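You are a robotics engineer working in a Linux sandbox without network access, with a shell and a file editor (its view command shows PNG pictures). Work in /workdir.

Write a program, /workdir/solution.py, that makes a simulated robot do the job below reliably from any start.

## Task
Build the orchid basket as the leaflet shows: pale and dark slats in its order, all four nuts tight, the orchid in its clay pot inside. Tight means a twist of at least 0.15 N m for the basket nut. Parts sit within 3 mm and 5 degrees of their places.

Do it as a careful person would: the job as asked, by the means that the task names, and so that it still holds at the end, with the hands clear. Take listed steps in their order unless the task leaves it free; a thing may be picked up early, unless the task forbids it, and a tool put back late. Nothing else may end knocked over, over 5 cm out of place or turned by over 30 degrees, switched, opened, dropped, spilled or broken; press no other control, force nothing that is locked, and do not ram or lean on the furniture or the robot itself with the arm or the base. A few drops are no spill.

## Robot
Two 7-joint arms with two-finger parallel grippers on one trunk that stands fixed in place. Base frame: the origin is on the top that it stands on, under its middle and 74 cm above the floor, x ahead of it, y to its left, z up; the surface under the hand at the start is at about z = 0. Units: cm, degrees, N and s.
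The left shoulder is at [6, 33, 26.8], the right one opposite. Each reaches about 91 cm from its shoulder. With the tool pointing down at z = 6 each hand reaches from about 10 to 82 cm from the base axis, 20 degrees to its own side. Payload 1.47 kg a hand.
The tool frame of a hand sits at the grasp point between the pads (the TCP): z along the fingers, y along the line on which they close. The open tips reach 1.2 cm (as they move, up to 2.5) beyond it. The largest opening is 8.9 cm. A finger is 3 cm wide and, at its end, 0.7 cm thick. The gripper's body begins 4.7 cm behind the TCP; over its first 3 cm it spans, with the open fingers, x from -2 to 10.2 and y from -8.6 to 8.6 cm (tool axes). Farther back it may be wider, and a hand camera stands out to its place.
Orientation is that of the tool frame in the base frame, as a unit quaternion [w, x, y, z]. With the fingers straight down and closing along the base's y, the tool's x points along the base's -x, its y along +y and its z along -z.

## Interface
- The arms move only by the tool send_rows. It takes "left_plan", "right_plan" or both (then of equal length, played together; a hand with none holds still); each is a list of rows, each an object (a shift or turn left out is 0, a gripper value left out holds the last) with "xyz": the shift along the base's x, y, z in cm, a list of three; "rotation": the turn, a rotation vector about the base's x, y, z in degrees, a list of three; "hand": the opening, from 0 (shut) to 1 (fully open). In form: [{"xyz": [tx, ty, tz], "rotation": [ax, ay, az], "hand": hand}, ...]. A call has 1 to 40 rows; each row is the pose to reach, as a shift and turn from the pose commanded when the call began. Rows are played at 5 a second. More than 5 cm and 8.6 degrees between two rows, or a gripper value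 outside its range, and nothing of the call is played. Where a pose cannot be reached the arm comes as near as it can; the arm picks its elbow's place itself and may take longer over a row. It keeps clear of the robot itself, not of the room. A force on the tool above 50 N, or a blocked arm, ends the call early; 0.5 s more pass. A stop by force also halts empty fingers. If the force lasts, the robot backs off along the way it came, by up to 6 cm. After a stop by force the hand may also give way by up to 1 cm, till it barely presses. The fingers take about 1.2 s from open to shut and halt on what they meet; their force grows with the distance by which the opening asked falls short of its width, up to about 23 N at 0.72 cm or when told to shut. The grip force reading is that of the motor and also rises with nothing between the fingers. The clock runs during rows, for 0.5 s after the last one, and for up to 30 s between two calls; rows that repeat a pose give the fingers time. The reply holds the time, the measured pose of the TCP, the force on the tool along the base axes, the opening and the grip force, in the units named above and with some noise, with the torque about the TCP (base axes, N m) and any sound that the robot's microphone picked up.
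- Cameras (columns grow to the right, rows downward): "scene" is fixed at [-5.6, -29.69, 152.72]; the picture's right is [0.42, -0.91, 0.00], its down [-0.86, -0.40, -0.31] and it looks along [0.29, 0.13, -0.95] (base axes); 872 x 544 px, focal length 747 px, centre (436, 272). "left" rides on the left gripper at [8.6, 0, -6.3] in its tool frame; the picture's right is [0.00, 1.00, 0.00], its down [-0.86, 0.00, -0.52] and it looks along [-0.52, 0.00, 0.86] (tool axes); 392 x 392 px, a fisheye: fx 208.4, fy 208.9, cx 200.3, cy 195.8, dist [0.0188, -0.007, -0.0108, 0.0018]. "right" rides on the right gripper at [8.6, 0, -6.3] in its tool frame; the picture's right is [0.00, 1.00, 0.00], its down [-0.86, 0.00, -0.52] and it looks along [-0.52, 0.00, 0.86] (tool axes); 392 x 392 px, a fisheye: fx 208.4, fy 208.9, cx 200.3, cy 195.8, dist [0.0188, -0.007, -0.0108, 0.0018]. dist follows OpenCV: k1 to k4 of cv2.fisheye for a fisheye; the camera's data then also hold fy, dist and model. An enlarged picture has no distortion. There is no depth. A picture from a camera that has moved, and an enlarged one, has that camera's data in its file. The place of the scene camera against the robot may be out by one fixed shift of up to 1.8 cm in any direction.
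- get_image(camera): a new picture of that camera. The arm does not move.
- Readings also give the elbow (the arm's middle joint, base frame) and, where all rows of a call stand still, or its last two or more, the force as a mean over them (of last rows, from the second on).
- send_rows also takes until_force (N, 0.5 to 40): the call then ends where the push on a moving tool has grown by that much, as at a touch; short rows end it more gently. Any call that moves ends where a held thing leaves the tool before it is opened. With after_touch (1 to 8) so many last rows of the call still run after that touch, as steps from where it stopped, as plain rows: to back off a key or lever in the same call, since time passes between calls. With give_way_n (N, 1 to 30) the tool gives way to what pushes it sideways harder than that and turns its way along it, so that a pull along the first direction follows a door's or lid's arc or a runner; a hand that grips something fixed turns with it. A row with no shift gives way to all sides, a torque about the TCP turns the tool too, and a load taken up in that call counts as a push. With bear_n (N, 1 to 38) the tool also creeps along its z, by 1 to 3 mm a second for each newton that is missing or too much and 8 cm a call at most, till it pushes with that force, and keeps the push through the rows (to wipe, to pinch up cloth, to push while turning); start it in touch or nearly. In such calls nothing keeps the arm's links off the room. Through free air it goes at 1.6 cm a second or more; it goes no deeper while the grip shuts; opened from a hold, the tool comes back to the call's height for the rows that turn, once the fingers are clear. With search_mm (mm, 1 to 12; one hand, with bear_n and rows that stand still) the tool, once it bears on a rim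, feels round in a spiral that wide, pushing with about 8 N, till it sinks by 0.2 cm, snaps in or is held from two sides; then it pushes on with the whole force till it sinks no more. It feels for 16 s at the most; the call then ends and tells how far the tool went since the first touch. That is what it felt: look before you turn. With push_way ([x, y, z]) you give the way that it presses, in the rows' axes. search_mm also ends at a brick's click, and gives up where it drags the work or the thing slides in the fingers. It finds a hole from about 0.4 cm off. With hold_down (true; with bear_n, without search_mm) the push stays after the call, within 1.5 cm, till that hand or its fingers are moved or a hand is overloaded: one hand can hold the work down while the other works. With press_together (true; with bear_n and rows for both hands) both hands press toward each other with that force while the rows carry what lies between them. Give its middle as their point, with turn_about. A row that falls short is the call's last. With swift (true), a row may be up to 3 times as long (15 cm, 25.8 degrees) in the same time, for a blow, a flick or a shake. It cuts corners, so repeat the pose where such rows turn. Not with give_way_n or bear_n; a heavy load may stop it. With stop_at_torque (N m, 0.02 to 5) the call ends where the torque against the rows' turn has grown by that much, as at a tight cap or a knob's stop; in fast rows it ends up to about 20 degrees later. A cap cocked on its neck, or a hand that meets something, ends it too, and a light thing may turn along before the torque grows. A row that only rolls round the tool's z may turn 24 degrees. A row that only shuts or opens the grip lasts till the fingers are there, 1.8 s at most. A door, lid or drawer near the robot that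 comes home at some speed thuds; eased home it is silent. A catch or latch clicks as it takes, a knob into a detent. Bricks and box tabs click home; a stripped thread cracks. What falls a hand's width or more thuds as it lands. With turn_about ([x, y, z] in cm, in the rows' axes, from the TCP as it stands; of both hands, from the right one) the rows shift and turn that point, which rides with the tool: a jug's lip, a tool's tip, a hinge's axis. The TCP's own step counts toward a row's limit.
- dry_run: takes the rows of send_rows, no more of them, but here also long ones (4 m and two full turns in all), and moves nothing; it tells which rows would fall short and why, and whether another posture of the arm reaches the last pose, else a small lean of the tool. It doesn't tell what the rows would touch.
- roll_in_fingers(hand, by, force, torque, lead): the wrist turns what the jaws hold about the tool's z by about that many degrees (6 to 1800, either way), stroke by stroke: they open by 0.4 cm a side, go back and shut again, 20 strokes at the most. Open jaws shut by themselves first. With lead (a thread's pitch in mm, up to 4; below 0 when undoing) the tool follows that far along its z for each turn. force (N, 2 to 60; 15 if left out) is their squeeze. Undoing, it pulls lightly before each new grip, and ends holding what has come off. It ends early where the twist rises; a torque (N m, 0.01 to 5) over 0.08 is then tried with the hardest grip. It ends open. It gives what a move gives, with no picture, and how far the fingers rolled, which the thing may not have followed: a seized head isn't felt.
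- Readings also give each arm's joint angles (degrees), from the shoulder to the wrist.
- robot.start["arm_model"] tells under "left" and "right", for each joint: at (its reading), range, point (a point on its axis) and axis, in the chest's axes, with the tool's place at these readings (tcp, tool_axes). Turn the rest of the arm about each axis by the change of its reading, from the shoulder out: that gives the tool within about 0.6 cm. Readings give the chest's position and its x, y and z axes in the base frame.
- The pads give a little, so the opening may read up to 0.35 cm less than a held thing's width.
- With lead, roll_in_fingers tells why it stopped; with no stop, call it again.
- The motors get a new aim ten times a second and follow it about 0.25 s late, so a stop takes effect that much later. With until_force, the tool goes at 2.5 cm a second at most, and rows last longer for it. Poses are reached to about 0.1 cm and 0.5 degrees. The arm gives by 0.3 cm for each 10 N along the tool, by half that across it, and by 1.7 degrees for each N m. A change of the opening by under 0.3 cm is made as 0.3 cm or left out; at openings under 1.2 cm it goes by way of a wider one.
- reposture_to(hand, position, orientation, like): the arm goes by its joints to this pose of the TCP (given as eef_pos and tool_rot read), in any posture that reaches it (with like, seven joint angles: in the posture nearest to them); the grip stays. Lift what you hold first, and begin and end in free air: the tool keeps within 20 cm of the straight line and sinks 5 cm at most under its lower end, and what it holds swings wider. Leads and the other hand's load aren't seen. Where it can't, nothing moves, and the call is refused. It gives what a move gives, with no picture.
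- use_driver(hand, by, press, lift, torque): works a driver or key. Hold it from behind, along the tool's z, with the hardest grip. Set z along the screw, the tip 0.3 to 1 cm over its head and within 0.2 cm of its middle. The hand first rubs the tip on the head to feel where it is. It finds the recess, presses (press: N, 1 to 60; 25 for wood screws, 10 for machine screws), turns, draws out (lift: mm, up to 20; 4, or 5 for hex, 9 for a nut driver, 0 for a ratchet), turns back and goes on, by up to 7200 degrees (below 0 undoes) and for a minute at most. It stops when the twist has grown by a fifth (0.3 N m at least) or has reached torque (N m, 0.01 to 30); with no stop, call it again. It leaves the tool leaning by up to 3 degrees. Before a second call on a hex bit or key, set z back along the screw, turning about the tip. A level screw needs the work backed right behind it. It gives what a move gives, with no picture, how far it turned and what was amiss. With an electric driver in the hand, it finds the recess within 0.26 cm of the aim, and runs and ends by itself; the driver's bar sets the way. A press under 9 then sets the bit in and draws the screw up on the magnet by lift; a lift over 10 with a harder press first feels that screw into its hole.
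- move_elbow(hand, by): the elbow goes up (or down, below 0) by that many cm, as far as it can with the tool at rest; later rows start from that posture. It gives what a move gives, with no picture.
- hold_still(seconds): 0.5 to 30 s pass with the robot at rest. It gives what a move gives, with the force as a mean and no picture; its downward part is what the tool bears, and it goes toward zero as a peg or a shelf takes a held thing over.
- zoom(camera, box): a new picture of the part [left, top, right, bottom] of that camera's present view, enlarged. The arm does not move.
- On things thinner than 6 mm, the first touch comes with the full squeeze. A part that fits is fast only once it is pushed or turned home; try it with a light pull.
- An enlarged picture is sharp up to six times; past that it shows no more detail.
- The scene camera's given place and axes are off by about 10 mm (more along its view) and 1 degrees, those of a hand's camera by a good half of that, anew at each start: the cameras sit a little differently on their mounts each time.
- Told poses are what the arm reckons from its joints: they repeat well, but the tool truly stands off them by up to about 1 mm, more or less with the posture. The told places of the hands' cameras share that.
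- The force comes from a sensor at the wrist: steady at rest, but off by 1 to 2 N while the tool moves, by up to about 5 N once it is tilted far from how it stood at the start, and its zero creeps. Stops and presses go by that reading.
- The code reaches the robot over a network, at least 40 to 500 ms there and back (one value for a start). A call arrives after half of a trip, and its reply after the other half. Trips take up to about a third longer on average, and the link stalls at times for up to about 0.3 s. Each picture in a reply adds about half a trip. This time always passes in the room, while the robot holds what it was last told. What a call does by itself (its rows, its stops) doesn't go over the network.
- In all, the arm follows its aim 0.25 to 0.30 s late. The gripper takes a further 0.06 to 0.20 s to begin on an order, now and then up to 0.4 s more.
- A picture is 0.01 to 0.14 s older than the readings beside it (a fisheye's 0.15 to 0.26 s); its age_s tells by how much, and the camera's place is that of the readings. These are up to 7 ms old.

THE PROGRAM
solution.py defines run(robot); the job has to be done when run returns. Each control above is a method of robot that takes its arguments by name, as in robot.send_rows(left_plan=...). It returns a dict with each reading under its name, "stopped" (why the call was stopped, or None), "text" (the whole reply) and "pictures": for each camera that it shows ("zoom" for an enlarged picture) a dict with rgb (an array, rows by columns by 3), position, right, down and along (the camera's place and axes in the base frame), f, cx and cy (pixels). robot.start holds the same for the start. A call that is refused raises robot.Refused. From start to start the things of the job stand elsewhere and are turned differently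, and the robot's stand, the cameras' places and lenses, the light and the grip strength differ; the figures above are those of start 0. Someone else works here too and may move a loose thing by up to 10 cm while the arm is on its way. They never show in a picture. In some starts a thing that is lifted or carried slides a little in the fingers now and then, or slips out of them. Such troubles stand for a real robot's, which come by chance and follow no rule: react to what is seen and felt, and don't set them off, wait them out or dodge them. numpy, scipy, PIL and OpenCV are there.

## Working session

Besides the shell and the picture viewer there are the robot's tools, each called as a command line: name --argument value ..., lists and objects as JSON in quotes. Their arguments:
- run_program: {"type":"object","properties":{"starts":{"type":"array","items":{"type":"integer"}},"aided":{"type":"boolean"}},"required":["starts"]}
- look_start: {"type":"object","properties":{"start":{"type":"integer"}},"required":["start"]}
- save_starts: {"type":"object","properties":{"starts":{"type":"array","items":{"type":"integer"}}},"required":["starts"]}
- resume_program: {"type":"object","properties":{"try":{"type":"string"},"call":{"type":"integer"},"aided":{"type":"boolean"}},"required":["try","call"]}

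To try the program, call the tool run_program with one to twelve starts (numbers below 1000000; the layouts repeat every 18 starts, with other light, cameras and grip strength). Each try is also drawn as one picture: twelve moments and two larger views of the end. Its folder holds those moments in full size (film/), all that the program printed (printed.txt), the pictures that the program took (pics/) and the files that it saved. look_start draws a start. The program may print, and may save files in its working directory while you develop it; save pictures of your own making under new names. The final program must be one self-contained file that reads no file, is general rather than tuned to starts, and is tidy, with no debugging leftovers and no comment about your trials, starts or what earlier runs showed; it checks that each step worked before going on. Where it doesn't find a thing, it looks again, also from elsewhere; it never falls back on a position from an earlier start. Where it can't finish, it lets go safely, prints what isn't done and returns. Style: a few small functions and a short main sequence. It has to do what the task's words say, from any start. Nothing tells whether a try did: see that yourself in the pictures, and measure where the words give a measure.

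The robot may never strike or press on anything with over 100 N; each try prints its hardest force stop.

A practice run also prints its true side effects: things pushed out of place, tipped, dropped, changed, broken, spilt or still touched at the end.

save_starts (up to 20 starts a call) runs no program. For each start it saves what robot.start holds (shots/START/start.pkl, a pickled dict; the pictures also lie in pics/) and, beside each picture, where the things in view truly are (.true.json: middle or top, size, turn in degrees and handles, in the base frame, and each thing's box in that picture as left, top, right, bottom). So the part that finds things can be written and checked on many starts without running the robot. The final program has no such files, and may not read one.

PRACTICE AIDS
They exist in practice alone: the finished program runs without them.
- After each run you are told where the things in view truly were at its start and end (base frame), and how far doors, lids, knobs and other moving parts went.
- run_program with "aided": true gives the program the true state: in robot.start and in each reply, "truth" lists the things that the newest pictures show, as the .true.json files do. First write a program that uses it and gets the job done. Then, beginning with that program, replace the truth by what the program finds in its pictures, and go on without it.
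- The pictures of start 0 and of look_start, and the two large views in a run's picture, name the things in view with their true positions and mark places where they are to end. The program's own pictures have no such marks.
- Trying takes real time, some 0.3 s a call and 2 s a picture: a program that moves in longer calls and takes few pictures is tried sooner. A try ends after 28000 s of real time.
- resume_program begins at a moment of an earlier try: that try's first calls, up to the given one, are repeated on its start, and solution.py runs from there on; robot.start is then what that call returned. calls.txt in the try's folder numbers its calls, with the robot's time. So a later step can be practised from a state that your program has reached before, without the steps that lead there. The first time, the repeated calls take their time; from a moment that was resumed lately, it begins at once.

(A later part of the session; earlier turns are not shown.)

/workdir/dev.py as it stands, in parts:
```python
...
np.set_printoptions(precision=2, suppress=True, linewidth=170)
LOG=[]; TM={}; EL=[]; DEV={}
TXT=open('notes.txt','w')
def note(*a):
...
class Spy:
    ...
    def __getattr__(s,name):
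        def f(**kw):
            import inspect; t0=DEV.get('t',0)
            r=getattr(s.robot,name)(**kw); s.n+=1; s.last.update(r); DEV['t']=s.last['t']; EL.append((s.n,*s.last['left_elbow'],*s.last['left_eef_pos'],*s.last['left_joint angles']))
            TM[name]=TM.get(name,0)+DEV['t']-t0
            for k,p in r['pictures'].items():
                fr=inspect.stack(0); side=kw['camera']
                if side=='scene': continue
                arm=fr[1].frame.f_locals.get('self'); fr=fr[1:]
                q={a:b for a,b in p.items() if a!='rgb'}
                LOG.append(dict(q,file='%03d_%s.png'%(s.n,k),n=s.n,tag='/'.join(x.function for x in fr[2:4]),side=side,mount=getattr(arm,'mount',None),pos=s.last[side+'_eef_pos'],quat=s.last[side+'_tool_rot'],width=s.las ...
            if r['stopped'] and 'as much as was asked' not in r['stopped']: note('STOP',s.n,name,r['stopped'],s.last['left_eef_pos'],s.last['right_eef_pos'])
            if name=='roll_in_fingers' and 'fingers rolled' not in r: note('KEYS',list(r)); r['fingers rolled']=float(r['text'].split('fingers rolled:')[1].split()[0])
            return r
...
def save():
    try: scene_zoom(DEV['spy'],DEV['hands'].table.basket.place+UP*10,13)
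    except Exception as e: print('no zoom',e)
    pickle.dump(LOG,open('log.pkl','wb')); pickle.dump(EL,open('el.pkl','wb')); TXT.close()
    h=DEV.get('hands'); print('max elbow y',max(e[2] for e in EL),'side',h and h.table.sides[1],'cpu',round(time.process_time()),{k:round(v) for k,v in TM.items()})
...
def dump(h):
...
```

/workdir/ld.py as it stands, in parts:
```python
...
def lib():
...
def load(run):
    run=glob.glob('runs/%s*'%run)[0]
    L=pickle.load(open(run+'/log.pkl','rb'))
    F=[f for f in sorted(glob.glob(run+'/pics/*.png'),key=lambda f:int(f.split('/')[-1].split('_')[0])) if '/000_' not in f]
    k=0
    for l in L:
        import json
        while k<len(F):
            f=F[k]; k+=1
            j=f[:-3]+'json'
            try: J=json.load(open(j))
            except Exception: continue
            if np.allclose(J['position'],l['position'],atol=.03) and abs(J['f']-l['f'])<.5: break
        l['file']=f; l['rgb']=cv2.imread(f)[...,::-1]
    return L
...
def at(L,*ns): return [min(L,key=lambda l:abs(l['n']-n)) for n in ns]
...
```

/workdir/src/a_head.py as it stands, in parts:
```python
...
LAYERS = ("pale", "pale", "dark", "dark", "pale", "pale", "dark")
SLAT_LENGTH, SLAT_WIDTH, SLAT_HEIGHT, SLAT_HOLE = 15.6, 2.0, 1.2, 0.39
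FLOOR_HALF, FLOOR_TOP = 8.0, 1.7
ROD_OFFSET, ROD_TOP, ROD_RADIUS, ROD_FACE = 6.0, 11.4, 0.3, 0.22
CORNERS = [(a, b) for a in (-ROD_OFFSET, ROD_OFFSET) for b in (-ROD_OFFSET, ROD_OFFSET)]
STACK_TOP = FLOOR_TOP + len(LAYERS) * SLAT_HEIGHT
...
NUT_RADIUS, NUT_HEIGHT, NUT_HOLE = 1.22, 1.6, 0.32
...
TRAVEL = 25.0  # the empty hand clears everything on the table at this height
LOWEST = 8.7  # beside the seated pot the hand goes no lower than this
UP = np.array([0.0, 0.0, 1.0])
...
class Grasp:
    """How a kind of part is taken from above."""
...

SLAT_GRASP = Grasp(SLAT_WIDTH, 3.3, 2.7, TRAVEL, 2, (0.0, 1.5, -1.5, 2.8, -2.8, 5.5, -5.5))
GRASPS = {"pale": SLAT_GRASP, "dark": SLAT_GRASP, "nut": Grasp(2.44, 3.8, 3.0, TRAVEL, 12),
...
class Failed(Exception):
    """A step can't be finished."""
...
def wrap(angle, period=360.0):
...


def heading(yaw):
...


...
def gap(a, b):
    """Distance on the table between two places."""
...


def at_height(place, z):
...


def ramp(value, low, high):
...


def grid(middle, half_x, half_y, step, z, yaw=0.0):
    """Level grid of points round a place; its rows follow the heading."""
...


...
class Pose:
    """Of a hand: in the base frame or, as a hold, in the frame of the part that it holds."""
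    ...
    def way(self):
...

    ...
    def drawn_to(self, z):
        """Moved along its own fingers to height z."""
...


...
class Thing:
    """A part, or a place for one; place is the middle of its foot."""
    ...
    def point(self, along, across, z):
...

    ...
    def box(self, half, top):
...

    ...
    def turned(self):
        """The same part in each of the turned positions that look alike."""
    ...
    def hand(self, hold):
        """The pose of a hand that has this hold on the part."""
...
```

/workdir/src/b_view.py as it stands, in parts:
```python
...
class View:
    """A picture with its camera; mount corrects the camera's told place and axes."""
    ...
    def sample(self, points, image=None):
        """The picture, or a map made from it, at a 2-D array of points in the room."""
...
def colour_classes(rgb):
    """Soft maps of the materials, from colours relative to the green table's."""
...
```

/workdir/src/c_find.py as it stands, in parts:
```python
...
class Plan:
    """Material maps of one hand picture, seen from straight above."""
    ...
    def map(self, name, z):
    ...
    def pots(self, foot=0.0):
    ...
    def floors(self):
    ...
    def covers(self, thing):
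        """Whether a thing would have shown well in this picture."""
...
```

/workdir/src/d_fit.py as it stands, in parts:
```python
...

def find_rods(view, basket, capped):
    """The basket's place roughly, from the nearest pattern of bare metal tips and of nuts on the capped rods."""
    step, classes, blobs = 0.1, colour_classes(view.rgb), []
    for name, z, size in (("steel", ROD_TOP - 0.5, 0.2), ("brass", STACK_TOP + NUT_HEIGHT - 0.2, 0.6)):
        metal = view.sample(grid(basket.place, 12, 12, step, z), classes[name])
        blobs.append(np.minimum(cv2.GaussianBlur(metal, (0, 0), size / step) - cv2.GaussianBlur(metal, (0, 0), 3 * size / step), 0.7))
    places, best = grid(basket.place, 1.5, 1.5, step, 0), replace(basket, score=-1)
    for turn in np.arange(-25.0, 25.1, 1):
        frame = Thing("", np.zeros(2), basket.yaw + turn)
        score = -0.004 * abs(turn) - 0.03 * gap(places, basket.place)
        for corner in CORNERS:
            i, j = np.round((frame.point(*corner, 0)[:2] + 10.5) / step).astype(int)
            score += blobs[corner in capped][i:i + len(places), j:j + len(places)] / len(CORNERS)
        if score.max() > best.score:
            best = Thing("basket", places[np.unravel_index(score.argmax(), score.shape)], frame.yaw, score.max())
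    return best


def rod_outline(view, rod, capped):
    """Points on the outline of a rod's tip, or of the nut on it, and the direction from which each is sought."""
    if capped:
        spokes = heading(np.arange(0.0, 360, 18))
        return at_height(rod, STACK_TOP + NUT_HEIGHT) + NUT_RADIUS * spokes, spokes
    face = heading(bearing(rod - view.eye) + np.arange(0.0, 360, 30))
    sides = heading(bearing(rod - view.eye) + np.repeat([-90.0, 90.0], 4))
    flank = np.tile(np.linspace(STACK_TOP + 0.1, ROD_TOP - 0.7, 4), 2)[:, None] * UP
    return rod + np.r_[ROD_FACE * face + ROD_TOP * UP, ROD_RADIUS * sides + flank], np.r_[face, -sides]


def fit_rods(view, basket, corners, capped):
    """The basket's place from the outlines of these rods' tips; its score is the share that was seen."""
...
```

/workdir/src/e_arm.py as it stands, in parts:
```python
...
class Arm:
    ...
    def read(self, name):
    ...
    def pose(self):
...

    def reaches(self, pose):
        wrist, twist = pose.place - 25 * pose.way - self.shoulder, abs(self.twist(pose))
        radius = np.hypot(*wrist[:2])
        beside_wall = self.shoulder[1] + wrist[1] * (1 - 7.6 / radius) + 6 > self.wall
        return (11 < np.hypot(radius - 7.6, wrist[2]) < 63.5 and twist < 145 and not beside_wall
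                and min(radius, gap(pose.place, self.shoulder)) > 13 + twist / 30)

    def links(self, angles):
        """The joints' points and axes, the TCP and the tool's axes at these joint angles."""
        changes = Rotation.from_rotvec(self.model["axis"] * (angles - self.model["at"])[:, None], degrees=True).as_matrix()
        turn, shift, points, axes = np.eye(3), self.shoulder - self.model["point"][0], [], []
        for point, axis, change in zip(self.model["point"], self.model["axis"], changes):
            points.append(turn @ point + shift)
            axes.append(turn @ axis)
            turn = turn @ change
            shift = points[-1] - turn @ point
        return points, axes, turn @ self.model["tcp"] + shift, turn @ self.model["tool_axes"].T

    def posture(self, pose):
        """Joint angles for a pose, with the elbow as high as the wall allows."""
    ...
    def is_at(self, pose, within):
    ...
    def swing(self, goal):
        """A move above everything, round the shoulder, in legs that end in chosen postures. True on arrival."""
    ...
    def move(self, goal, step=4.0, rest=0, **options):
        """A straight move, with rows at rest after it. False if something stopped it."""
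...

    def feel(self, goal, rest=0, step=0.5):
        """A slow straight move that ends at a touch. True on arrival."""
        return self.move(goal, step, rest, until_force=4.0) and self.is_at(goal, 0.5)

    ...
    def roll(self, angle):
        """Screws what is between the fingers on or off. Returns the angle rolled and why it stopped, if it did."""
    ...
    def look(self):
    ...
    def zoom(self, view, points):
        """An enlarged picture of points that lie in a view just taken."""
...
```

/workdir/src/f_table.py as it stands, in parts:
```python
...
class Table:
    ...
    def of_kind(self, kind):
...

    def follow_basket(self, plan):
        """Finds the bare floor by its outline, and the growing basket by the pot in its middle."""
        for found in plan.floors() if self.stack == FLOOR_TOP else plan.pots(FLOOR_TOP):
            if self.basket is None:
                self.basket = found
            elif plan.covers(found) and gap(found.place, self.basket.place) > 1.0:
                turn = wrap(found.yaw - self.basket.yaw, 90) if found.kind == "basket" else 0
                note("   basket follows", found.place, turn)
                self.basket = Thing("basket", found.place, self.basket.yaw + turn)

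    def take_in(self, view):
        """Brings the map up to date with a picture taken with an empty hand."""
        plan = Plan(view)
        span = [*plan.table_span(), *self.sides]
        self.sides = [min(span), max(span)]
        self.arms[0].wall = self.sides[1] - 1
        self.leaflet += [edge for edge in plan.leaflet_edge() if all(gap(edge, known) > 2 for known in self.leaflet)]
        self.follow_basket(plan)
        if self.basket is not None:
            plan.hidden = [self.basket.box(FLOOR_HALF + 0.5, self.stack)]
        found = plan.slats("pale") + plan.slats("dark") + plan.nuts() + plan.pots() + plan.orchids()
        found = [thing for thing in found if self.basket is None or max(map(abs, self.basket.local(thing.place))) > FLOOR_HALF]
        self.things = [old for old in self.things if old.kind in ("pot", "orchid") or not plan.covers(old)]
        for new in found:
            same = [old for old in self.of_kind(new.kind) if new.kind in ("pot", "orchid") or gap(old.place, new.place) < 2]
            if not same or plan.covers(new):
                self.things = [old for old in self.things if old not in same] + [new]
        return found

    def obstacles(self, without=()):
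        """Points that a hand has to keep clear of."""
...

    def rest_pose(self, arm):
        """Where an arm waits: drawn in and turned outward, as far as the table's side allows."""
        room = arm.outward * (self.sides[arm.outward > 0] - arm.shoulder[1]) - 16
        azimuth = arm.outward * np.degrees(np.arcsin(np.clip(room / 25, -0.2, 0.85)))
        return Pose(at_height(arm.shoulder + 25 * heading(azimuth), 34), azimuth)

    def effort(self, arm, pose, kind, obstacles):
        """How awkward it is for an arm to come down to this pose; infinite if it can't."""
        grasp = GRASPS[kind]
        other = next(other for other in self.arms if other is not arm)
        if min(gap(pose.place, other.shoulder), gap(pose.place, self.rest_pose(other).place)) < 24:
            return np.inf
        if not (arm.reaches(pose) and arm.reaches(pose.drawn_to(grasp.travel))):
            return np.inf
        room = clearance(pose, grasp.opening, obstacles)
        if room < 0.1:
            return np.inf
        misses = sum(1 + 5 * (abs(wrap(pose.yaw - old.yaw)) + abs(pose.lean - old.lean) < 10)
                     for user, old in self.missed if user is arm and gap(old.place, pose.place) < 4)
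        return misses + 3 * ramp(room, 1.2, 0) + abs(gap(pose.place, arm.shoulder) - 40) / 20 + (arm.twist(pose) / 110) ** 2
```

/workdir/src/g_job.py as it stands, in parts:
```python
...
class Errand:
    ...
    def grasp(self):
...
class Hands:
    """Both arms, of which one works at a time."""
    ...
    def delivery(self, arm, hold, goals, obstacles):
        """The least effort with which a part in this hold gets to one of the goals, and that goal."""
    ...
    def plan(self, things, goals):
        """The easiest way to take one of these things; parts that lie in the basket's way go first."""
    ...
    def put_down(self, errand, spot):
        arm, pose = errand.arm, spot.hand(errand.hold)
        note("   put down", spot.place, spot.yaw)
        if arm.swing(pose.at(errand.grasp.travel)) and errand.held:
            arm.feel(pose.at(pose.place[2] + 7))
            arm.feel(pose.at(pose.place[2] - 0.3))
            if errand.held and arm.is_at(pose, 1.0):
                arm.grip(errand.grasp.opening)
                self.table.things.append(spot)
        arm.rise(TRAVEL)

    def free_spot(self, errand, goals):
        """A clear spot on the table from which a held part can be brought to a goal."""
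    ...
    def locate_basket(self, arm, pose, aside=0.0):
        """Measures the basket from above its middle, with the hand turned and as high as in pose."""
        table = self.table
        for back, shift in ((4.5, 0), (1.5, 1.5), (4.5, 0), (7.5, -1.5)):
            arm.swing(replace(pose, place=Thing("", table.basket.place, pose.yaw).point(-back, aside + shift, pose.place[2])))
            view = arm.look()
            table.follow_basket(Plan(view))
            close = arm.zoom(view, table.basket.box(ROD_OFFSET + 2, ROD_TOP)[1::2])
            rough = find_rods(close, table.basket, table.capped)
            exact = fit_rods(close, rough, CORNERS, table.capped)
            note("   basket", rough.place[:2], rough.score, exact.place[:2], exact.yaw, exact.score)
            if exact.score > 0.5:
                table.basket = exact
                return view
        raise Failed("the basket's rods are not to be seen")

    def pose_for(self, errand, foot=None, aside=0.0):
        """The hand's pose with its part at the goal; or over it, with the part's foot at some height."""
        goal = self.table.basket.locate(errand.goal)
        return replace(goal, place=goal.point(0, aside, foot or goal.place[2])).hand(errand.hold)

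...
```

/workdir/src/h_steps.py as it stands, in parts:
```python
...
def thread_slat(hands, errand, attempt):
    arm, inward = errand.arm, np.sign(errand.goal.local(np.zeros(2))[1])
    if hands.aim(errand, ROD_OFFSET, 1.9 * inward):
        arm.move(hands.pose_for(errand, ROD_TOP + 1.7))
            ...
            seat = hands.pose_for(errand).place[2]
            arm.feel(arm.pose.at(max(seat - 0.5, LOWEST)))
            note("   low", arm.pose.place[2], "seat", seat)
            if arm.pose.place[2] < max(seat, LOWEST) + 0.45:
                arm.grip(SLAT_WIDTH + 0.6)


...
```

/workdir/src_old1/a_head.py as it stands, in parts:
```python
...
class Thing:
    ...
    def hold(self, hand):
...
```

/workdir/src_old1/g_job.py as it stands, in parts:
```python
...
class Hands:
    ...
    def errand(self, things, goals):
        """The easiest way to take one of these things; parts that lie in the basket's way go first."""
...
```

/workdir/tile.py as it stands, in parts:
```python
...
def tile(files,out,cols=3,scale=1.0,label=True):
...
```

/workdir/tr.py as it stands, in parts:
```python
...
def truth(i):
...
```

View /workdir/runs/020_start26/film.png

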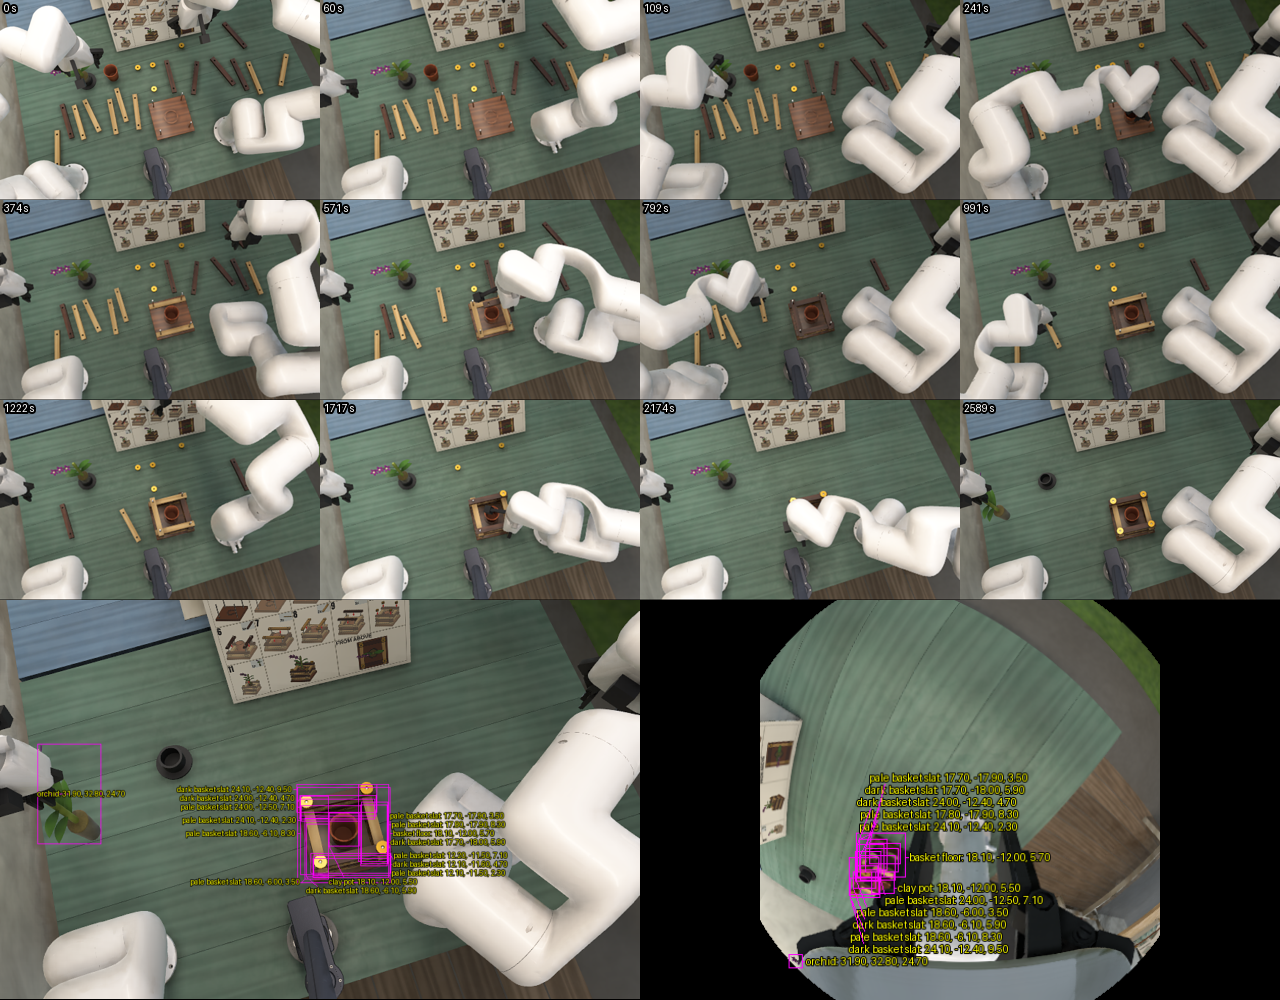

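```bash
cd /workdir
cat > t15.py <<'EOF'
from ld import *
import pickle,re
g=lib(); globals().update(g)
class FR:
    def __init__(s,i): s.start=pickle.load(open(f'shots/{i}/start.pkl','rb'))
r=FR(0); A=Arm(r,'left',dict(r.start))
print(A.model['point'],A.model['axis'],A.model['at'],A.model['range'])
p,ax,tcp,tool=A.links(np.zeros(7)); print('zero',np.array(p)-A.shoulder,np.array(ax),tcp-A.shoulder)
for run,rng in (('020_start22',(99,107)),('020_start18',(428,434)),('020_start18',(443,448)),('020_start18',(452,457)),('020_start26',(511,517)),('020_start26',(526,530)),('020_start26',(538,545))):
    E=pickle.load(open(f'runs/{run}/el.pkl','rb')); N=open(f'runs/{run}/notes.txt').read(); st=set(map(int,re.findall(r'STOP (\d+) .*left hand\): the arm was blocked',N)))
    C=open(f'runs/{run}/calls.txt').read().split('\n')
    print(run)
    for e in E:
        if rng[0]<=e[0]<=rng[1] and 'image' not in C[e[0]-1]:
            q=np.array(e[7:]); p,ax,tcp,tool=A.links(q)
            print(e[0],'X' if e[0] in st else ' ',C[e[0]-1].split()[-1][:4],np.array(e[4:7]).round(1),q.round(0),'J4',p[3].round(1),'ax',ax[3].round(2),'J6',p[5].round(1))
EOF
python3 t15.py
```

```text
[[ 6.   33.    0.  ]
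 [ 6.   33.    0.  ]
 [-3.43 42.66 26.01]
 [ 0.57 40.2  28.37]
 [29.56 20.44 29.71]
 [29.56 20.44 29.71]
 [35.74 16.02 20.01]] [[ 0.    0.   -1.  ]
 [ 0.72  0.7   0.  ]
 [ 0.32 -0.33 -0.89]
 [ 0.56  0.82 -0.1 ]
 [-0.8   0.57  0.18]
 [ 0.58  0.81  0.  ]
 [ 0.   -0.    1.  ]] [  45.69  -27.42  -12.57  127.41   -5.85   79.52 -144.42] [[-175.  175.]
 [-116.  118.]
 [-175.  175.]
 [  -3.  181.]
 [-175.  175.]
 [ -95.  178.]
 [-175.  175.]]
zero [[  0.     0.     0.  ]
 [ -0.     0.     0.  ]
 [ -0.01  -0.    29.3 ]
 [  5.25  -0.    29.3 ]
 [ -2.5    0.    63.54]
 [ -2.5    0.    63.54]
 [-10.11   0.    73.24]] [[ 0.  0. -1.]
 [ 0.  1.  0.]
 [ 0. -0. -1.]
 [ 0.  1.  0.]
 [ 0.  0. -1.]
 [ 0.  1.  0.]
 [ 0.  0. -1.]] [-10.1    0.01  88.22]
020_start22
99   repo [24.4 35.8 25. ] [ -8. -63.  -1. 158.  -0.  85. -36.] J4 [-17.6  29.9  44.7] ax [-0.14  0.99 -0.01] J6 [16.8 34.7 49.6]
101   repo [25.5 35.  25. ] [ -7. -61.   1. 157.   1.  84. -34.] J4 [-16.8  30.2  45.8] ax [-0.11  0.99  0.01] J6 [17.9 34.1 49.7]
102   send [25.5 35.  10.3] [ -6. -54.   1. 179.   1.  54. -34.] J4 [-14.3  30.7  48.5] ax [-0.1   0.99  0.01] J6 [17.9 34.2 34.9]
104   send [25.5 34.9  9.1] [ -6. -51.   0. 180.   0.  51. -36.] J4 [-13.4  31.   49.3] ax [-0.1  1.   0. ] J6 [17.9 34.1 33.8]
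105 X send [25.4 34.9  5.8] [ 14. -45. -34. 181. -34.  44. -15.] J4 [-10.5  40.2  50.6] ax [-0.17  0.9  -0.39] J6 [18.2 36.9 30.5]
106 X send [25.2 34.9  6. ] [ 14. -47. -33. 181. -34.  46. -15.] J4 [-11.1  40.2  50.1] ax [-0.15  0.91 -0.39] J6 [18.  36.8 30.8]
107 X send [25.  35.   6.2] [ 14. -47. -32. 181. -33.  48. -15.] J4 [-11.3  40.2  49.9] ax [-0.14  0.91 -0.39] J6 [18.1 36.6 31. ]
020_start18
428   send [22.3 42.9 25. ] [ -33.  -62.    1.  157.    1.   85. -116.] J4 [-13.6  20.3  45.2] ax [-0.54  0.84  0.01] J6 [15.8 38.9 49.7]
429   repo [21.9 43.5 25. ] [ -35.  -62.    1.  157.    1.   84. -118.] J4 [-13.2  19.7  45.3] ax [-0.56  0.83  0.01] J6 [15.6 39.3 49.7]
430   send [22.  43.6 10.2] [ -34.  -55.    1.  180.    1.   56. -118.] J4 [-11.4  21.1  47.9] ax [-0.55  0.83  0.01] J6 [15.7 39.3 34.9]
432   send [22.1 43.4  9.2] [ -33.  -53.    1.  181.    1.   52. -119.] J4 [-10.9  21.8  48.6] ax [-0.54  0.84  0.01] J6 [15.8 39.2 33.9]
433 X send [22.  43.5  9.2] [  2. -67. -48. 178. -48.  68. -85.] J4 [-19.4  37.7  41.6] ax [-0.27  0.68 -0.68] J6 [14.3 43.5 33.9]
434 X send [22.  43.5 10.3] [  2. -69. -45. 177. -45.  71. -86.] J4 [-19.9  37.7  40.7] ax [-0.23  0.71 -0.67] J6 [14.3 43.3 35. ]
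020_start18
443   send [23.2 30.6 10.4] [  8. -57.  16. 179.   3.  62. -69.] J4 [-15.7  34.7  47.1] ax [0.29 0.93 0.23] J6 [16.5 27.5 35.2]
445   send [23.2 30.7  9.5] [  9. -56.  17. 180.   3.  59. -69.] J4 [-15.4  34.9  47.4] ax [0.31 0.92 0.24] J6 [16.3 27.6 34.2]
446   send [23.2 30.6  9.4] [  9. -56.  17. 180.   3.  59. -69.] J4 [-15.3  35.   47.5] ax [0.32 0.92 0.24] J6 [16.3 27.5 34.1]
447 X send [23.3 31.3  9.3] [ 18. -54.   1. 180. -13.  60. -58.] J4 [-13.6  39.5  48.3] ax [0.32 0.95 0.01] J6 [16.9 29.2 34.3]
448 X send [23.4 30.5 13.8] [ 18. -58.   5. 174.  -8.  70. -61.] J4 [-15.4  39.2  46.6] ax [0.35 0.93 0.08] J6 [16.9 27.9 38.7]
020_start18
452   repo [22.2 41.6 25. ] [ -38.  -57.   -3.  155.    8.   88. -124.] J4 [-11.4  19.9  47.1] ax [-0.63  0.78 -0.04] J6 [15.7 42.  50. ]
453   send [22.6 38.5 10.4] [ -33.  -55.    3.  179.   14.   63. -123.] J4 [-11.5  21.4  47.9] ax [-0.52  0.85  0.04] J6 [16.2 38.9 35.4]
455   send [22.6 38.2  9.4] [ -32.  -54.    2.  180.   15.   60. -124.] J4 [-11.4  22.   48.3] ax [-0.51  0.86  0.03] J6 [16.2 38.7 34.5]
456 X send [21.9 39.   9.1] [ -1. -64. -43. 179. -32.  66. -91.] J4 [-18.8  36.1  43. ] ax [-0.31  0.72 -0.62] J6 [14.4 42.4 33.6]
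457 X send [21.3 40.9 23.8] [  3. -69. -27. 157. -15.  91. -93.] J4 [-19.5  36.5  41.7] ax [-0.12  0.9  -0.42] J6 [14.1 44.1 48.4]
020_start26
512   send [24.7 35.2 24.9] [ -3. -49.   0. 151.  -3.  90. -15.] J4 [-12.8  32.   49.9] ax [-0.05  1.    0.  ] J6 [22.3 33.8 50.6]
513   send [21.6 36.  10.4] [ -4. -50.  -2. 176.  -6.  66. -15.] J4 [-13.1  31.7  49.6] ax [-0.1   0.99 -0.03] J6 [19.2 34.6 36.1]
515   send [21.5 36.   9.5] [ -5. -49.  -2. 177.  -6.  64. -13.] J4 [-12.7  31.5  49.9] ax [-0.1   0.99 -0.02] J6 [19.  34.5 35.1]
516 X send [20.3 36.4  4.1] [ 14. -43. -36. 181. -35.  54.   4.] J4 [-9.5 40.2 51.2] ax [-0.22  0.89 -0.4 ] J6 [18.2 37.4 29.9]
517 X send [20.1 36.4  4.6] [ 14. -44. -35. 181. -35.  56.   4.] J4 [-10.2  40.2  50.7] ax [-0.19  0.9  -0.4 ] J6 [18.2 37.1 30.3]
020_start26
526   send [24.9 35.3 10.2] [ -6. -55.  -1. 180.  -1.  56. -19.] J4 [-15.   30.8  47.8] ax [-0.12  0.99 -0.02] J6 [17.5 34.6 34.9]
528   send [25.2 35.4  9.2] [ -6. -53.  -1. 180.  -1.  52. -17.] J4 [-14.   30.8  48.8] ax [-0.12  0.99 -0.01] J6 [17.6 34.5 33.9]
529 X send [24.8 35.5  9. ] [ 10. -56. -26. 180. -26.  56.  -1.] J4 [-14.8  39.1  47.2] ax [-0.08  0.93 -0.36] J6 [17.5 36.8 33.7]
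530 X send [24.9 35.5 14. ] [ 12. -64. -22. 174. -21.  69.  -1.] J4 [-17.3  40.   43.9] ax [ 0.04  0.94 -0.33] J6 [17.2 36.7 38.7]
020_start26
539   send [23.3 35.7 10.7] [ -1. -31.  -2. 165.  -6.  68. -11.] J4 [-4.6 33.  54.6] ax [-0.04  1.   -0.02] J6 [25.4 34.  36.3]
541   send [23.  35.8  9.7] [ -1. -30.  -2. 166.  -6.  66.  -9.] J4 [-4.1 32.9 54.8] ax [-0.05  1.   -0.01] J6 [25.1 34.  35.4]
542   send [20.4 36.3  3.1] [ -4. -22.  -3. 175. -10.  48.  -8.] J4 [ 0.1 32.9 56. ] ax [-0.11  0.99 -0.02] J6 [22.3 34.8 28.8]
543   send [20.4 36.3  3.1] [ -3. -22.  -3. 175. -10.  48.  -8.] J4 [ 0.1 32.9 56. ] ax [-0.11  0.99 -0.02] J6 [22.3 34.8 28.8]
544   send [20.4 36.3 10.2] [ -2. -39.  -2. 171.  -8.  70. -11.] J4 [-8.6 32.6 52.8] ax [-0.07  1.   -0.03] J6 [22.2 34.4 35.9]
545   send [26.1 35.2 25. ] [ -1. -36.  -1. 144.  -4.  94. -11.] J4 [-7.  32.9 53.6] ax [-0.02  1.   -0.01] J6 [28.  33.6 50.7]
```

```bash
cd /workdir
awk '$1>=537' runs/020_start22/notes.txt | cut -c1-150; python3 - <<'EOF'
from ld import *
from tile import tile
g=lib(); globals().update(g)
L=load('020_start22')
ls=[l for l in L if 230<=l['n']<=268]
ims=[]
for l in ls:
    if 'zoom' in l['file']: continue
    v=View(l,l['mount']); p=Plan(v); print(l['n'],l['tag'],[(t.place[:2],round(float(t.score),2)) for t in p.pots(FLOOR_TOP)])
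for l in at(L,233,246,257):
    v=View(l,l['mount']); ims.append(l['rgb'][...,::-1].copy()); 
    if len(ims)<4: ims.append(cv2.cvtColor((colour_classes(v.rgb)['clay']*255).astype(np.uint8),cv2.COLOR_GRAY2BGR))
tile(ims[:4],'v/t.png',4)
EOF
```

```text
 537 #231    laid 1.00
 537 #231 layer 1 90
 539 #233    basket follows [ 24.23 -12.11   0.  ] 0
 567 #242    pick pale right [32.45  0.44  2.7 ] yaw -172.76 tw 135.59 hold -2.80 0.00 cost 13.61 w 2.00 True
 572 #245    basket [ 24.23 -12.11] -0.00 [ 24.24 -12.12] 120.03 0.31
 574 #248    basket [ 24.23 -12.11] -0.00 [ 24.07 -11.99] 120.19 0.56
 582 #252    aim [-2.56  0.05  2.84] 0.85 [-2.55  0.07  2.8 ] -0.41 0.04 1.00 rod [-0.1  -0.23] 0.60
 588 #255    low 14.02 seat 5.70
 591 #259    basket [ 23.98 -12.19] -0.00 [ 24.15 -12.36] 119.90 0.47
 593 #262    basket [ 23.98 -12.19] -0.00 [ 24.05 -12.25] 120.25 0.45
 596 #265    basket [ 23.98 -12.19] -0.00 [ 23.95 -12.07] 119.70 0.46
 598 #268    basket [ 23.98 -12.19] -0.00 [ 24.15 -12.05] 119.56 0.49
 598 #268 Not done: the basket's rods are not to be seen
 598 #268    put down [29.67  0.09  0.  ] -172.76
231 slat_is_laid/assemble [(array([ 19.01, -15.26]), 0.95)]
233 fetch/assemble [(array([ 24.23, -12.11]), 0.64)]
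237 pick/fetch []
244 locate_basket/aim []
247 locate_basket/aim []
251 aim/thread_slat []
258 locate_basket/aim []
261 locate_basket/aim []
264 locate_basket/aim []
267 locate_basket/aim []
```

View /workdir/v/t.png

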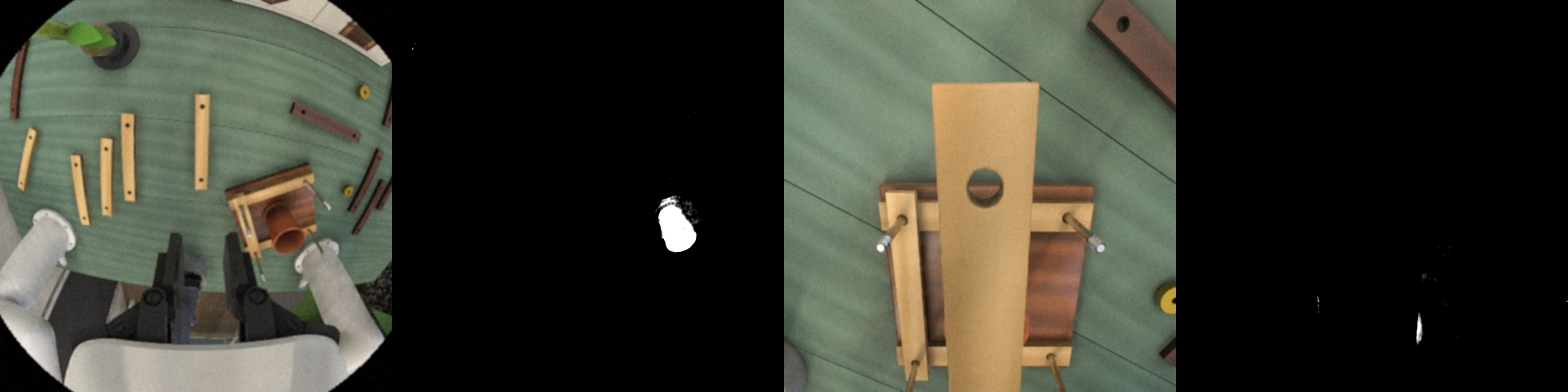

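```bash
cd /workdir && python3 - <<'EOF'
def sub(f,a,b,n=1):
    s=open(f).read(); assert s.count(a)>=1,(f,a); open(f,'w').write(s.replace(a,b) if n==0 else s.replace(a,b,n))
def between(f,a,b,new):
    s=open(f).read(); i=s.index(a); j=s.index(b,i); open(f,'w').write(s[:i]+new+s[j:])
between('src/e_arm.py','    def reaches(self','    def links(','''    def reaches(self, pose):
        """Whether the arm gets there with its elbow up, well within its joints' ranges and clear of the wall."""
        flange, twist = pose.place - 24.7 * pose.way - self.shoulder, abs(self.twist(pose))
        offset = np.cross(pose.way, np.cross(at_height(flange, 0), pose.way))
        wrist = flange - 7.6 * offset / np.linalg.norm(offset)
        return (15.3 < np.linalg.norm(wrist) < 63.5 and twist < 145 and self.shoulder[1] + wrist[1] + 8 < self.wall
                and min(np.hypot(*flange[:2]), gap(pose.place, self.shoulder)) > 13 + twist / 30)

''')
sub('src/e_arm.py','''    def feel(self, goal, rest=0, step=0.5):
        """A slow straight move that ends at a touch. True on arrival."""
        return self.move(goal, step, rest, until_force=4.0) and self.is_at(goal, 0.5)''','''    def feel(self, goal, rest=0, step=0.5, force=4.0):
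        """A slow straight move that ends at a touch. True on arrival."""
        return self.move(goal, step, rest, until_force=force) and self.is_at(goal, 0.5)''')
sub('src/a_head.py','''SLAT_GRASP = Grasp(SLAT_WIDTH, 3.3, 2.7, TRAVEL, 2, (0.0, 1.5, -1.5, 2.8, -2.8, 5.5, -5.5))''','''SLAT_GRASP = Grasp(SLAT_WIDTH, 3.3, 2.7, TRAVEL, 2, (0.0, 1.5, -1.5, 2.8, -2.8, 5.5, -5.5), (0.0, 12.0, -12.0, 22.0, -22.0, 35.0))''')
between('src/d_fit.py','def find_rods','def rod_outline','''def find_rods(view, basket, capped, search):
    """The basket's place roughly, from the nearest pattern of bare metal tips and of nuts on the capped rods."""
    step, classes, blobs = 0.1, colour_classes(view.rgb), []
    for name, z, size in (("steel", ROD_TOP - 0.5, 0.2), ("brass", STACK_TOP + NUT_HEIGHT - 0.2, 0.6)):
        metal = view.sample(grid(basket.place, search + 10, search + 10, step, z), classes[name])
        blobs.append(np.clip(cv2.GaussianBlur(metal, (0, 0), size / step) - cv2.GaussianBlur(metal, (0, 0), 3 * size / step), 0, 0.6))
    places, best = grid(basket.place, search, search, step, 0), replace(basket, score=-1)
    away = 0.005 * gap(places, basket.place)
    for turn in np.arange(-25.0, 25.1, 1):
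        frame = Thing("", np.zeros(2), basket.yaw + turn)
        score = -0.002 * abs(turn) - away
        for corner in CORNERS:
            i, j = np.round((frame.point(*corner, 0)[:2] + 10) / step).astype(int)
            score += blobs[corner in capped][i:i + len(places), j:j + len(places)] / len(CORNERS)
        if score.max() > best.score:
            best = Thing("basket", places[np.unravel_index(score.argmax(), score.shape)], frame.yaw, score.max())
    return best


''')
between('src/f_table.py','    def follow_basket','    def take_in','''    def follow_basket(self, plan):
        """Finds the bare floor by its outline, and the growing basket by its rods."""
        for found in plan.floors() if self.stack == FLOOR_TOP else [find_rods(plan.view, self.basket, self.capped, 11.0)]:
            if self.basket is None:
                self.basket = found
            elif found.score > 0.3 and plan.covers(found) and gap(found.place, self.basket.place) > 1.0:
                note("   basket follows", found.place, found.yaw, found.score)
                self.basket = replace(found, yaw=self.basket.yaw + wrap(found.yaw - self.basket.yaw, 90))

''')
between('src/f_table.py','    def rest_pose','    def effort','''    def rest_pose(self, arm):
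        """Where an arm waits: turned outward as far as the table's side allows, with its elbow out of the way."""
        aside = np.clip((arm.outward * (self.sides[arm.outward > 0] - arm.shoulder[1]) - 12) / 36, -0.1, 0.85)
        azimuth = arm.outward * np.degrees(np.arcsin(aside))
        return Pose(at_height(arm.shoulder + (20 + 19 * aside) * heading(azimuth), 34), azimuth)

''')
sub('src/f_table.py','''        if min(gap(pose.place, other.shoulder), gap(pose.place, self.rest_pose(other).place)) < 24:
            return np.inf
        if not (arm.reaches(pose) and arm.reaches(pose.drawn_to(grasp.travel))):
            return np.inf
''','''        top = pose.drawn_to(grasp.travel)
        apart = min(min(gap(pose.place, body), gap(top.place, body), gap(top.place + 10 * heading(pose.yaw), body) + 4)
                    for body in (other.shoulder, self.rest_pose(other).place))
        if apart < 20 or not (arm.reaches(pose) and arm.reaches(top)):
            return np.inf
''')
sub('src/f_table.py','''        return misses + 3 * ramp(room, 1.2, 0) + abs''','''        risks = misses + 3 * ramp(room, 1.2, 0) + 14 * ramp(apart, 26, 20)
        return risks + abs''')
between('src/g_job.py','''        for back, shift in ((4.5, 0)''','''    def pose_for''','''        for back, shift in ((4.5, 0), (4.5, 1.5), (1.5, -1.5), (4.5, 0), (7.5, 3.0)):
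            arm.swing(replace(pose, place=Thing("", table.basket.place, pose.yaw).point(-back, aside + shift, pose.place[2])))
            view = arm.look()
            rough = find_rods(view, table.basket, table.capped, 11.0)
            note("   basket", rough.place[:2], rough.yaw, rough.score)
            if rough.score > 0.15:
                in_place, table.basket = gap(rough.place, table.basket.place) < 2.5, rough
                exact = fit_rods(arm.zoom(view, rough.box(ROD_OFFSET + 2, ROD_TOP)[1::2]), rough, CORNERS, table.capped)
                note("   basket", exact.place[:2], exact.yaw, exact.score)
                if in_place and exact.score > 0.5:
                    table.basket = exact
                    return view
        raise Failed("the basket's rods are not to be seen")

''')
sub('src/g_job.py','if errand.held and arm.is_at(pose, 1.0):','if errand.held and arm.is_at(pose, 2.5):')
sub('src/h_steps.py','''            arm.feel(arm.pose.at(max(seat - 0.5, LOWEST)))
            note("   low", arm.pose.place[2], "seat", seat)
''','''            for force in (4.0, 6.0, 8.0):
                arm.feel(arm.pose.at(max(seat - 0.5, LOWEST)), force=force)
                note("   low", arm.pose.place[2], "foot", arm.pose.place[2] - errand.hold.place[2], "seat", seat, arm.read("force"), arm.read("wrist_torque"))
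                if arm.pose.place[2] < max(seat, LOWEST) + 0.45:
                    break
''')
# dev: log every call
sub('dev.py',"            TM[name]=TM.get(name,0)+DEV['t']-t0\n","""            TM[name]=TM.get(name,0)+DEV['t']-t0
            CALLS.append(dict(n=s.n,name=name,kw={k:(v if not k.endswith('_plan') else (len(v),v[-1])) for k,v in kw.items()},r={k:v for k,v in r.items() if k not in('pictures','truth','text')}))
""")
sub('dev.py',"LOG=[]; TM={}; EL=[]; DEV={}","LOG=[]; TM={}; EL=[]; DEV={}; CALLS=[]")
sub('dev.py',"pickle.dump(EL,open('el.pkl','wb'));","pickle.dump(EL,open('el.pkl','wb')); pickle.dump(CALLS,open('calls.pkl','wb'));")
EOF
cat > t16.py <<'EOF'
# rods search on logged pictures
from ld import *
g=lib(); globals().update(g)
import sys
for run in sys.argv[1:]:
    L=load(run); out={}
    N=open(glob.glob('runs/%s*'%run)[0]+'/notes.txt').read()
    import re
    caps=[int(x) for x in re.findall(r'#(\d+)\s+rolled',N)]
    y0=[float(x) for x in re.findall(r'basket \[[^\]]*\] \S+ \[[^\]]*\] (\S+)',N)][2]
    for l in L:
        if 'zoom' in l['file'] or l['n']<70: continue
        t=[t for t in l['truth'] if 'floor' in t['name']]
        if not t: continue
        if not l['tag'].startswith(('locate','fetch','survey')): continue
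        B=Thing('basket',at_height(t[0]['centre'],0),y0+wrap(t[0]['yaw']-y0,90)); v=View(l,l['mount'])
        capped=CORNERS[:sum(c<l['n'] for c in caps)]
        r=find_rods(v,replace(B,place=B.place+[3,-4,0],yaw=B.yaw+6),capped,11.)
        k=l['tag'].split('/')[0]
        if k!='locate_basket' and not Plan(v).covers(r): continue
        out.setdefault(k,[]).append((gap(r.place,B.place),wrap(r.yaw-B.yaw),r.score,l['n']))
    for k,a in out.items():
        a=np.array(a); ok=a[:,0]<.6
        print(run,k,len(a),'good',ok.sum(),'score',np.percentile(a[ok,2],[0,10,50]) if ok.any() else '','maxerr',abs(a[ok,:2]).max(0) if ok.any() else '','bad',a[~ok][:,[0,2,3]].round(2).tolist())
EOF
time python3 t16.py 020_start18 020_start22 020_start26
```

```text
020_start18 locate_basket 16 good 16 score [0.25 0.26 0.37] maxerr [0.28 0.  ] bad []
020_start18 fetch 1 good 1 score [0.38 0.38 0.38] maxerr [0.22 0.  ] bad []
020_start22 locate_basket 15 good 15 score [0.3  0.31 0.38] maxerr [0.22 0.  ] bad []
020_start26 locate_basket 34 good 34 score [0.24 0.34 0.42] maxerr [0.32 2.  ] bad []
020_start26 fetch 1 good 1 score [0.36 0.36 0.36] maxerr [0. 1.] bad []
020_start26 survey 2 good 1 score [0.28 0.28 0.28] maxerr [0.1 1. ] bad [[0.63, 0.42, 886.0]]
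real	0m19.189s
user	0m18.241s
sys	0m1.092s
```

```bash
cd /workdir && sed -i 's/elif found.score > 0.3 and plan.covers/elif found.score > 0.25 and plan.covers/' src/f_table.py && cat > t17.py <<'EOF'
# offline planner test on the true layouts
from ld import *
from tr import truth
import pickle,sys
g=lib(); globals().update(g)
class FR:
    def __init__(s,i): s.start=pickle.load(open(f'shots/{i}/start.pkl','rb')); s.start['pictures']={}
def check(a,p,travel):
    out=[]
    for q in (p,p.drawn_to(travel)):
        j=a.posture(q); P,ax,tcp,_=a.links(j)
        out.append((j[3],P[3][1]+max(8*ax[3][1],0)+5-a.wall if a.side=='left' else -9,np.linalg.norm(tcp-q.place),abs(j[2]),abs(j[6]),j[5]))
    o=np.max(out,0); return o if o[0]>178.3 or o[1]>1 or o[2]>.3 or o[3]>15 or o[4]>160 else None
for i in map(int,sys.argv[1:]):
    h=Hands(FR(i)); T=h.table; W=truth(i); T.sides=[-38,84] if i in(7,17) else [-74.5,49]; h.arms[0].wall=T.sides[1]-1
    for t in W:
        c=np.array(t['centre']); n=t['name']
        if 'floor' in n: T.basket=Thing('basket',at_height(c,0),t['yaw'])
        elif n=='orchid': T.things.append(Thing('orchid',at_height(c-1.5*heading(t['yaw']+180),.5),t['yaw']+180))
        elif 'pot' in n: T.things.append(Thing('pot',at_height(c,0)))
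        else: T.things.append(Thing(n.split()[0],at_height(c,0),t['yaw']))
    seq=[Thing('pot',FLOOR_TOP*UP,0.,0.).turned()]
    for k in range(7):
        for side in(-90,90): yaw=90*(k%2); seq.append(Thing(LAYERS[k],6*heading(yaw+side)+(FLOOR_TOP+1.2*k)*UP,yaw,0.).turned())
    for c in CORNERS: seq.append(Thing('nut',at_height(c,STACK_TOP),0,0.).turned())
    seq.append([Thing('orchid',2.2*UP,y,5.*(heading(T.basket.yaw+y)[1]<0)) for y in(0,180)])
    line=[]
    for goals in seq:
        kind=goals[0].kind; T.stack=max(T.stack,min(goals[0].place[2]+1.2,10.1)) if kind!='pot' else T.stack
        if kind=='nut':
            c=min(h.delivery(a,Pose(3*UP,0),goals,T.obstacles([T.basket]))[0] for a in h.arms); line.append('n%.0f'%c); continue
        if not T.of_kind(kind): line.append('-'); continue
        for _ in range(2):
            e=h.plan(T.of_kind(kind),goals)
            if e.arm is None: line.append('NONE '+kind+str([t.place[:2] for t in T.of_kind(kind)])); break
            s=e.arm.side[0]+'%.0f'%(e.cost-.6*min(gap(e.thing.place,T.basket.place),22))+('/%.0f,%.0f'%(e.hold.place[0],e.hold.lean) if e.hold.lean else '')
            bad=check(e.arm,e.thing.hand(e.hold),e.grasp.travel)
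            if bad is not None: s+=' PICK%s%s'%(e.thing.place[:2].round(),bad.round())
            T.things=[t for t in T.things if gap(t.place,e.thing.place)>1]
            if e.goal is not None:
                bad=check(e.arm,h.pose_for(e),e.grasp.travel); line.append(s+('' if bad is None else ' GOAL%s'%bad.round())+(' flip' if e.goal.score else '')); break
            try: T.things.append(h.free_spot(e,goals)); line.append(s+'>')
            except Failed: line.append(s+' NOSPOT'); break
    print(i,' '.join(line),flush=True)
EOF
(python3 t17.py 0 1 2 3 4 5 6 7 8 > v/a.txt 2>&1 &  python3 t17.py 9 10 11 12 13 14 15 16 17 > v/b.txt 2>&1; wait); cat v/a.txt v/b.txt
```

```text
0 r1 l1 r1 r1 r1 r1 r1 r11/-1,-12 r17/-6,12> r1 l1 l2 l2 l19/-4,35> r1 r15/3,-12> r2 - n0 n0 n1 n0 l2
1 l8/0,-12 r2 r1 l1 r8/0,-12 r4 r2 r1 r2 r1 r2 l2 PICK[27. 19.][173.   0.   0.  16.  35.  77.] l11 r2 - n1 n1 n0 n0 l3
2 r1 r1 l1 r1 r3 r3 r1 r1 r1 r1 l3 l1 PICK[28. 16.][168.   0.   0.  16.  38.  74.] l15/3,-12> r1 r1 - n0 n1 n0 n0 l1
3 r1 r1 r1 r1 r2 r1 r2 r0 r1 l2 l2 r3 l3 r8/0,-12 - n0 n1 n0 n0 l2
4 r10/0,-12 l1 NONE pale[array([28.9,  7.1]), array([25.8, 11.9]), array([21.7, 16.2]), array([18.3, 22.3]), array([24.2, 35.6]), array([ 33.5, -51.8]), array([ 22.1, -60.8])] r1 r8/0,-12 l2 r10/-3,12 r2 r9/2,-12 l2 r17/2,-12 l3 PICK[22. 16.][175.   0.   0.  22.  40.  80.] l14> r2 r9/0,-12 - n1 ninf n0 n1 r2
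5 r1 l4 r1 r1 l1 r1 r1 r2 r3 r1 l2 l2 l2 r11/-1,-12 - n0 n0 n1 n0 l2
6 l8/0,-12 l3 r1 r1 r1 r1 r1 r1 r1 l1 l2 PICK[24. 11.][166.   0.   0.  23.  58.  74.] l2 PICK[27. 18.][172.   0.   0.  17.  56.  76.] l2 r10/-2,-12 - n0 n0 n1 n0 l2
7 l1 l2 l2 l2 r1 l4 l3 l2 r2 l2 l3 r6 l16/-1,-22> l1 r10/-0,12 - n0 n1 n1 n1 l2
8 r10/0,-12 r5 r1 r9/0,-12 l1 r1 r1 r8/0,-12 r2 r3 l2 PICK[26. 11.][166.   0.   0.  22.  46.  74.] l13> r5 l15/1,-22> l3 r2 - n0 n0 ninf n1 l14
9 r1 l3 r1 r1 r1 r1 r3 r1 r1 l1 l3 l4 l1 r8/0,-12 - n0 n2 n1 n0 r2
10 r1 r1 r1 r1 l2 r3 r1 r1 r1 l3 l4 l2 l10/0,-12 r1 - n0 n0 n0 n1 l2
11 r1 r3 r1 r1 r1 r5 r1 r1 r3 r1 l2 PICK[27. 12.][167.   0.   0.  21.  47.  74.] l2 l3 r1 - n0 n1 n0 n0 r2
12 l8/0,-12 r2 r1 r2 l1 r1 r8/0,-12 r15/6,-12> r2 r19/6,-22> r1 l2 PICK[28. 12.][166.   0.   0.  22.  53.  73.] l1 l9/0,-12 NONE pale[array([30.1, 49.3])] r14/3,-12> r2 - n0 n0 n1 n0 l1
13 r1 l1 r1 r3 l2 r3 r1 r2 r3 l3 l2 l13> r2 l9/0,-12 r1 - n0 n1 n0 n1 l2
14 l2 r1 r2 r1 r1 r4 r1 r1 r3 l1 l2 l2 l9/0,-12 r4 - n0 n0 n1 n0 l2
15 r1 l2 r1 l2 l1 r3 r2 r2 r1 l1 l2 PICK[23. 12.][169.   0.   0.  24.  61.  76.] l3 PICK[22. 18.][177.   0.   0.  20.  39.  81.] r8/0,-12 NONE dark[array([ 29.6, -22.7])] NONE dark[array([ 29.6, -22.7])] n0 n0 n1 n0 l2
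16 l3 r2 r0 r1 l1 r1 r1 r1 r1 l2 l3 l2 NONE pale[array([40.3,  1.2])] r14/3,-12> r3 - n1 n0 n0 n0 l3
17 l1 l1 l2 l11/0,-12 r2 l2 l2 l4 r1 l4 l2 l12/-3,12 r15/3,-12> l2 r10/1,12 - n0 n0 n1 n1 l2
```

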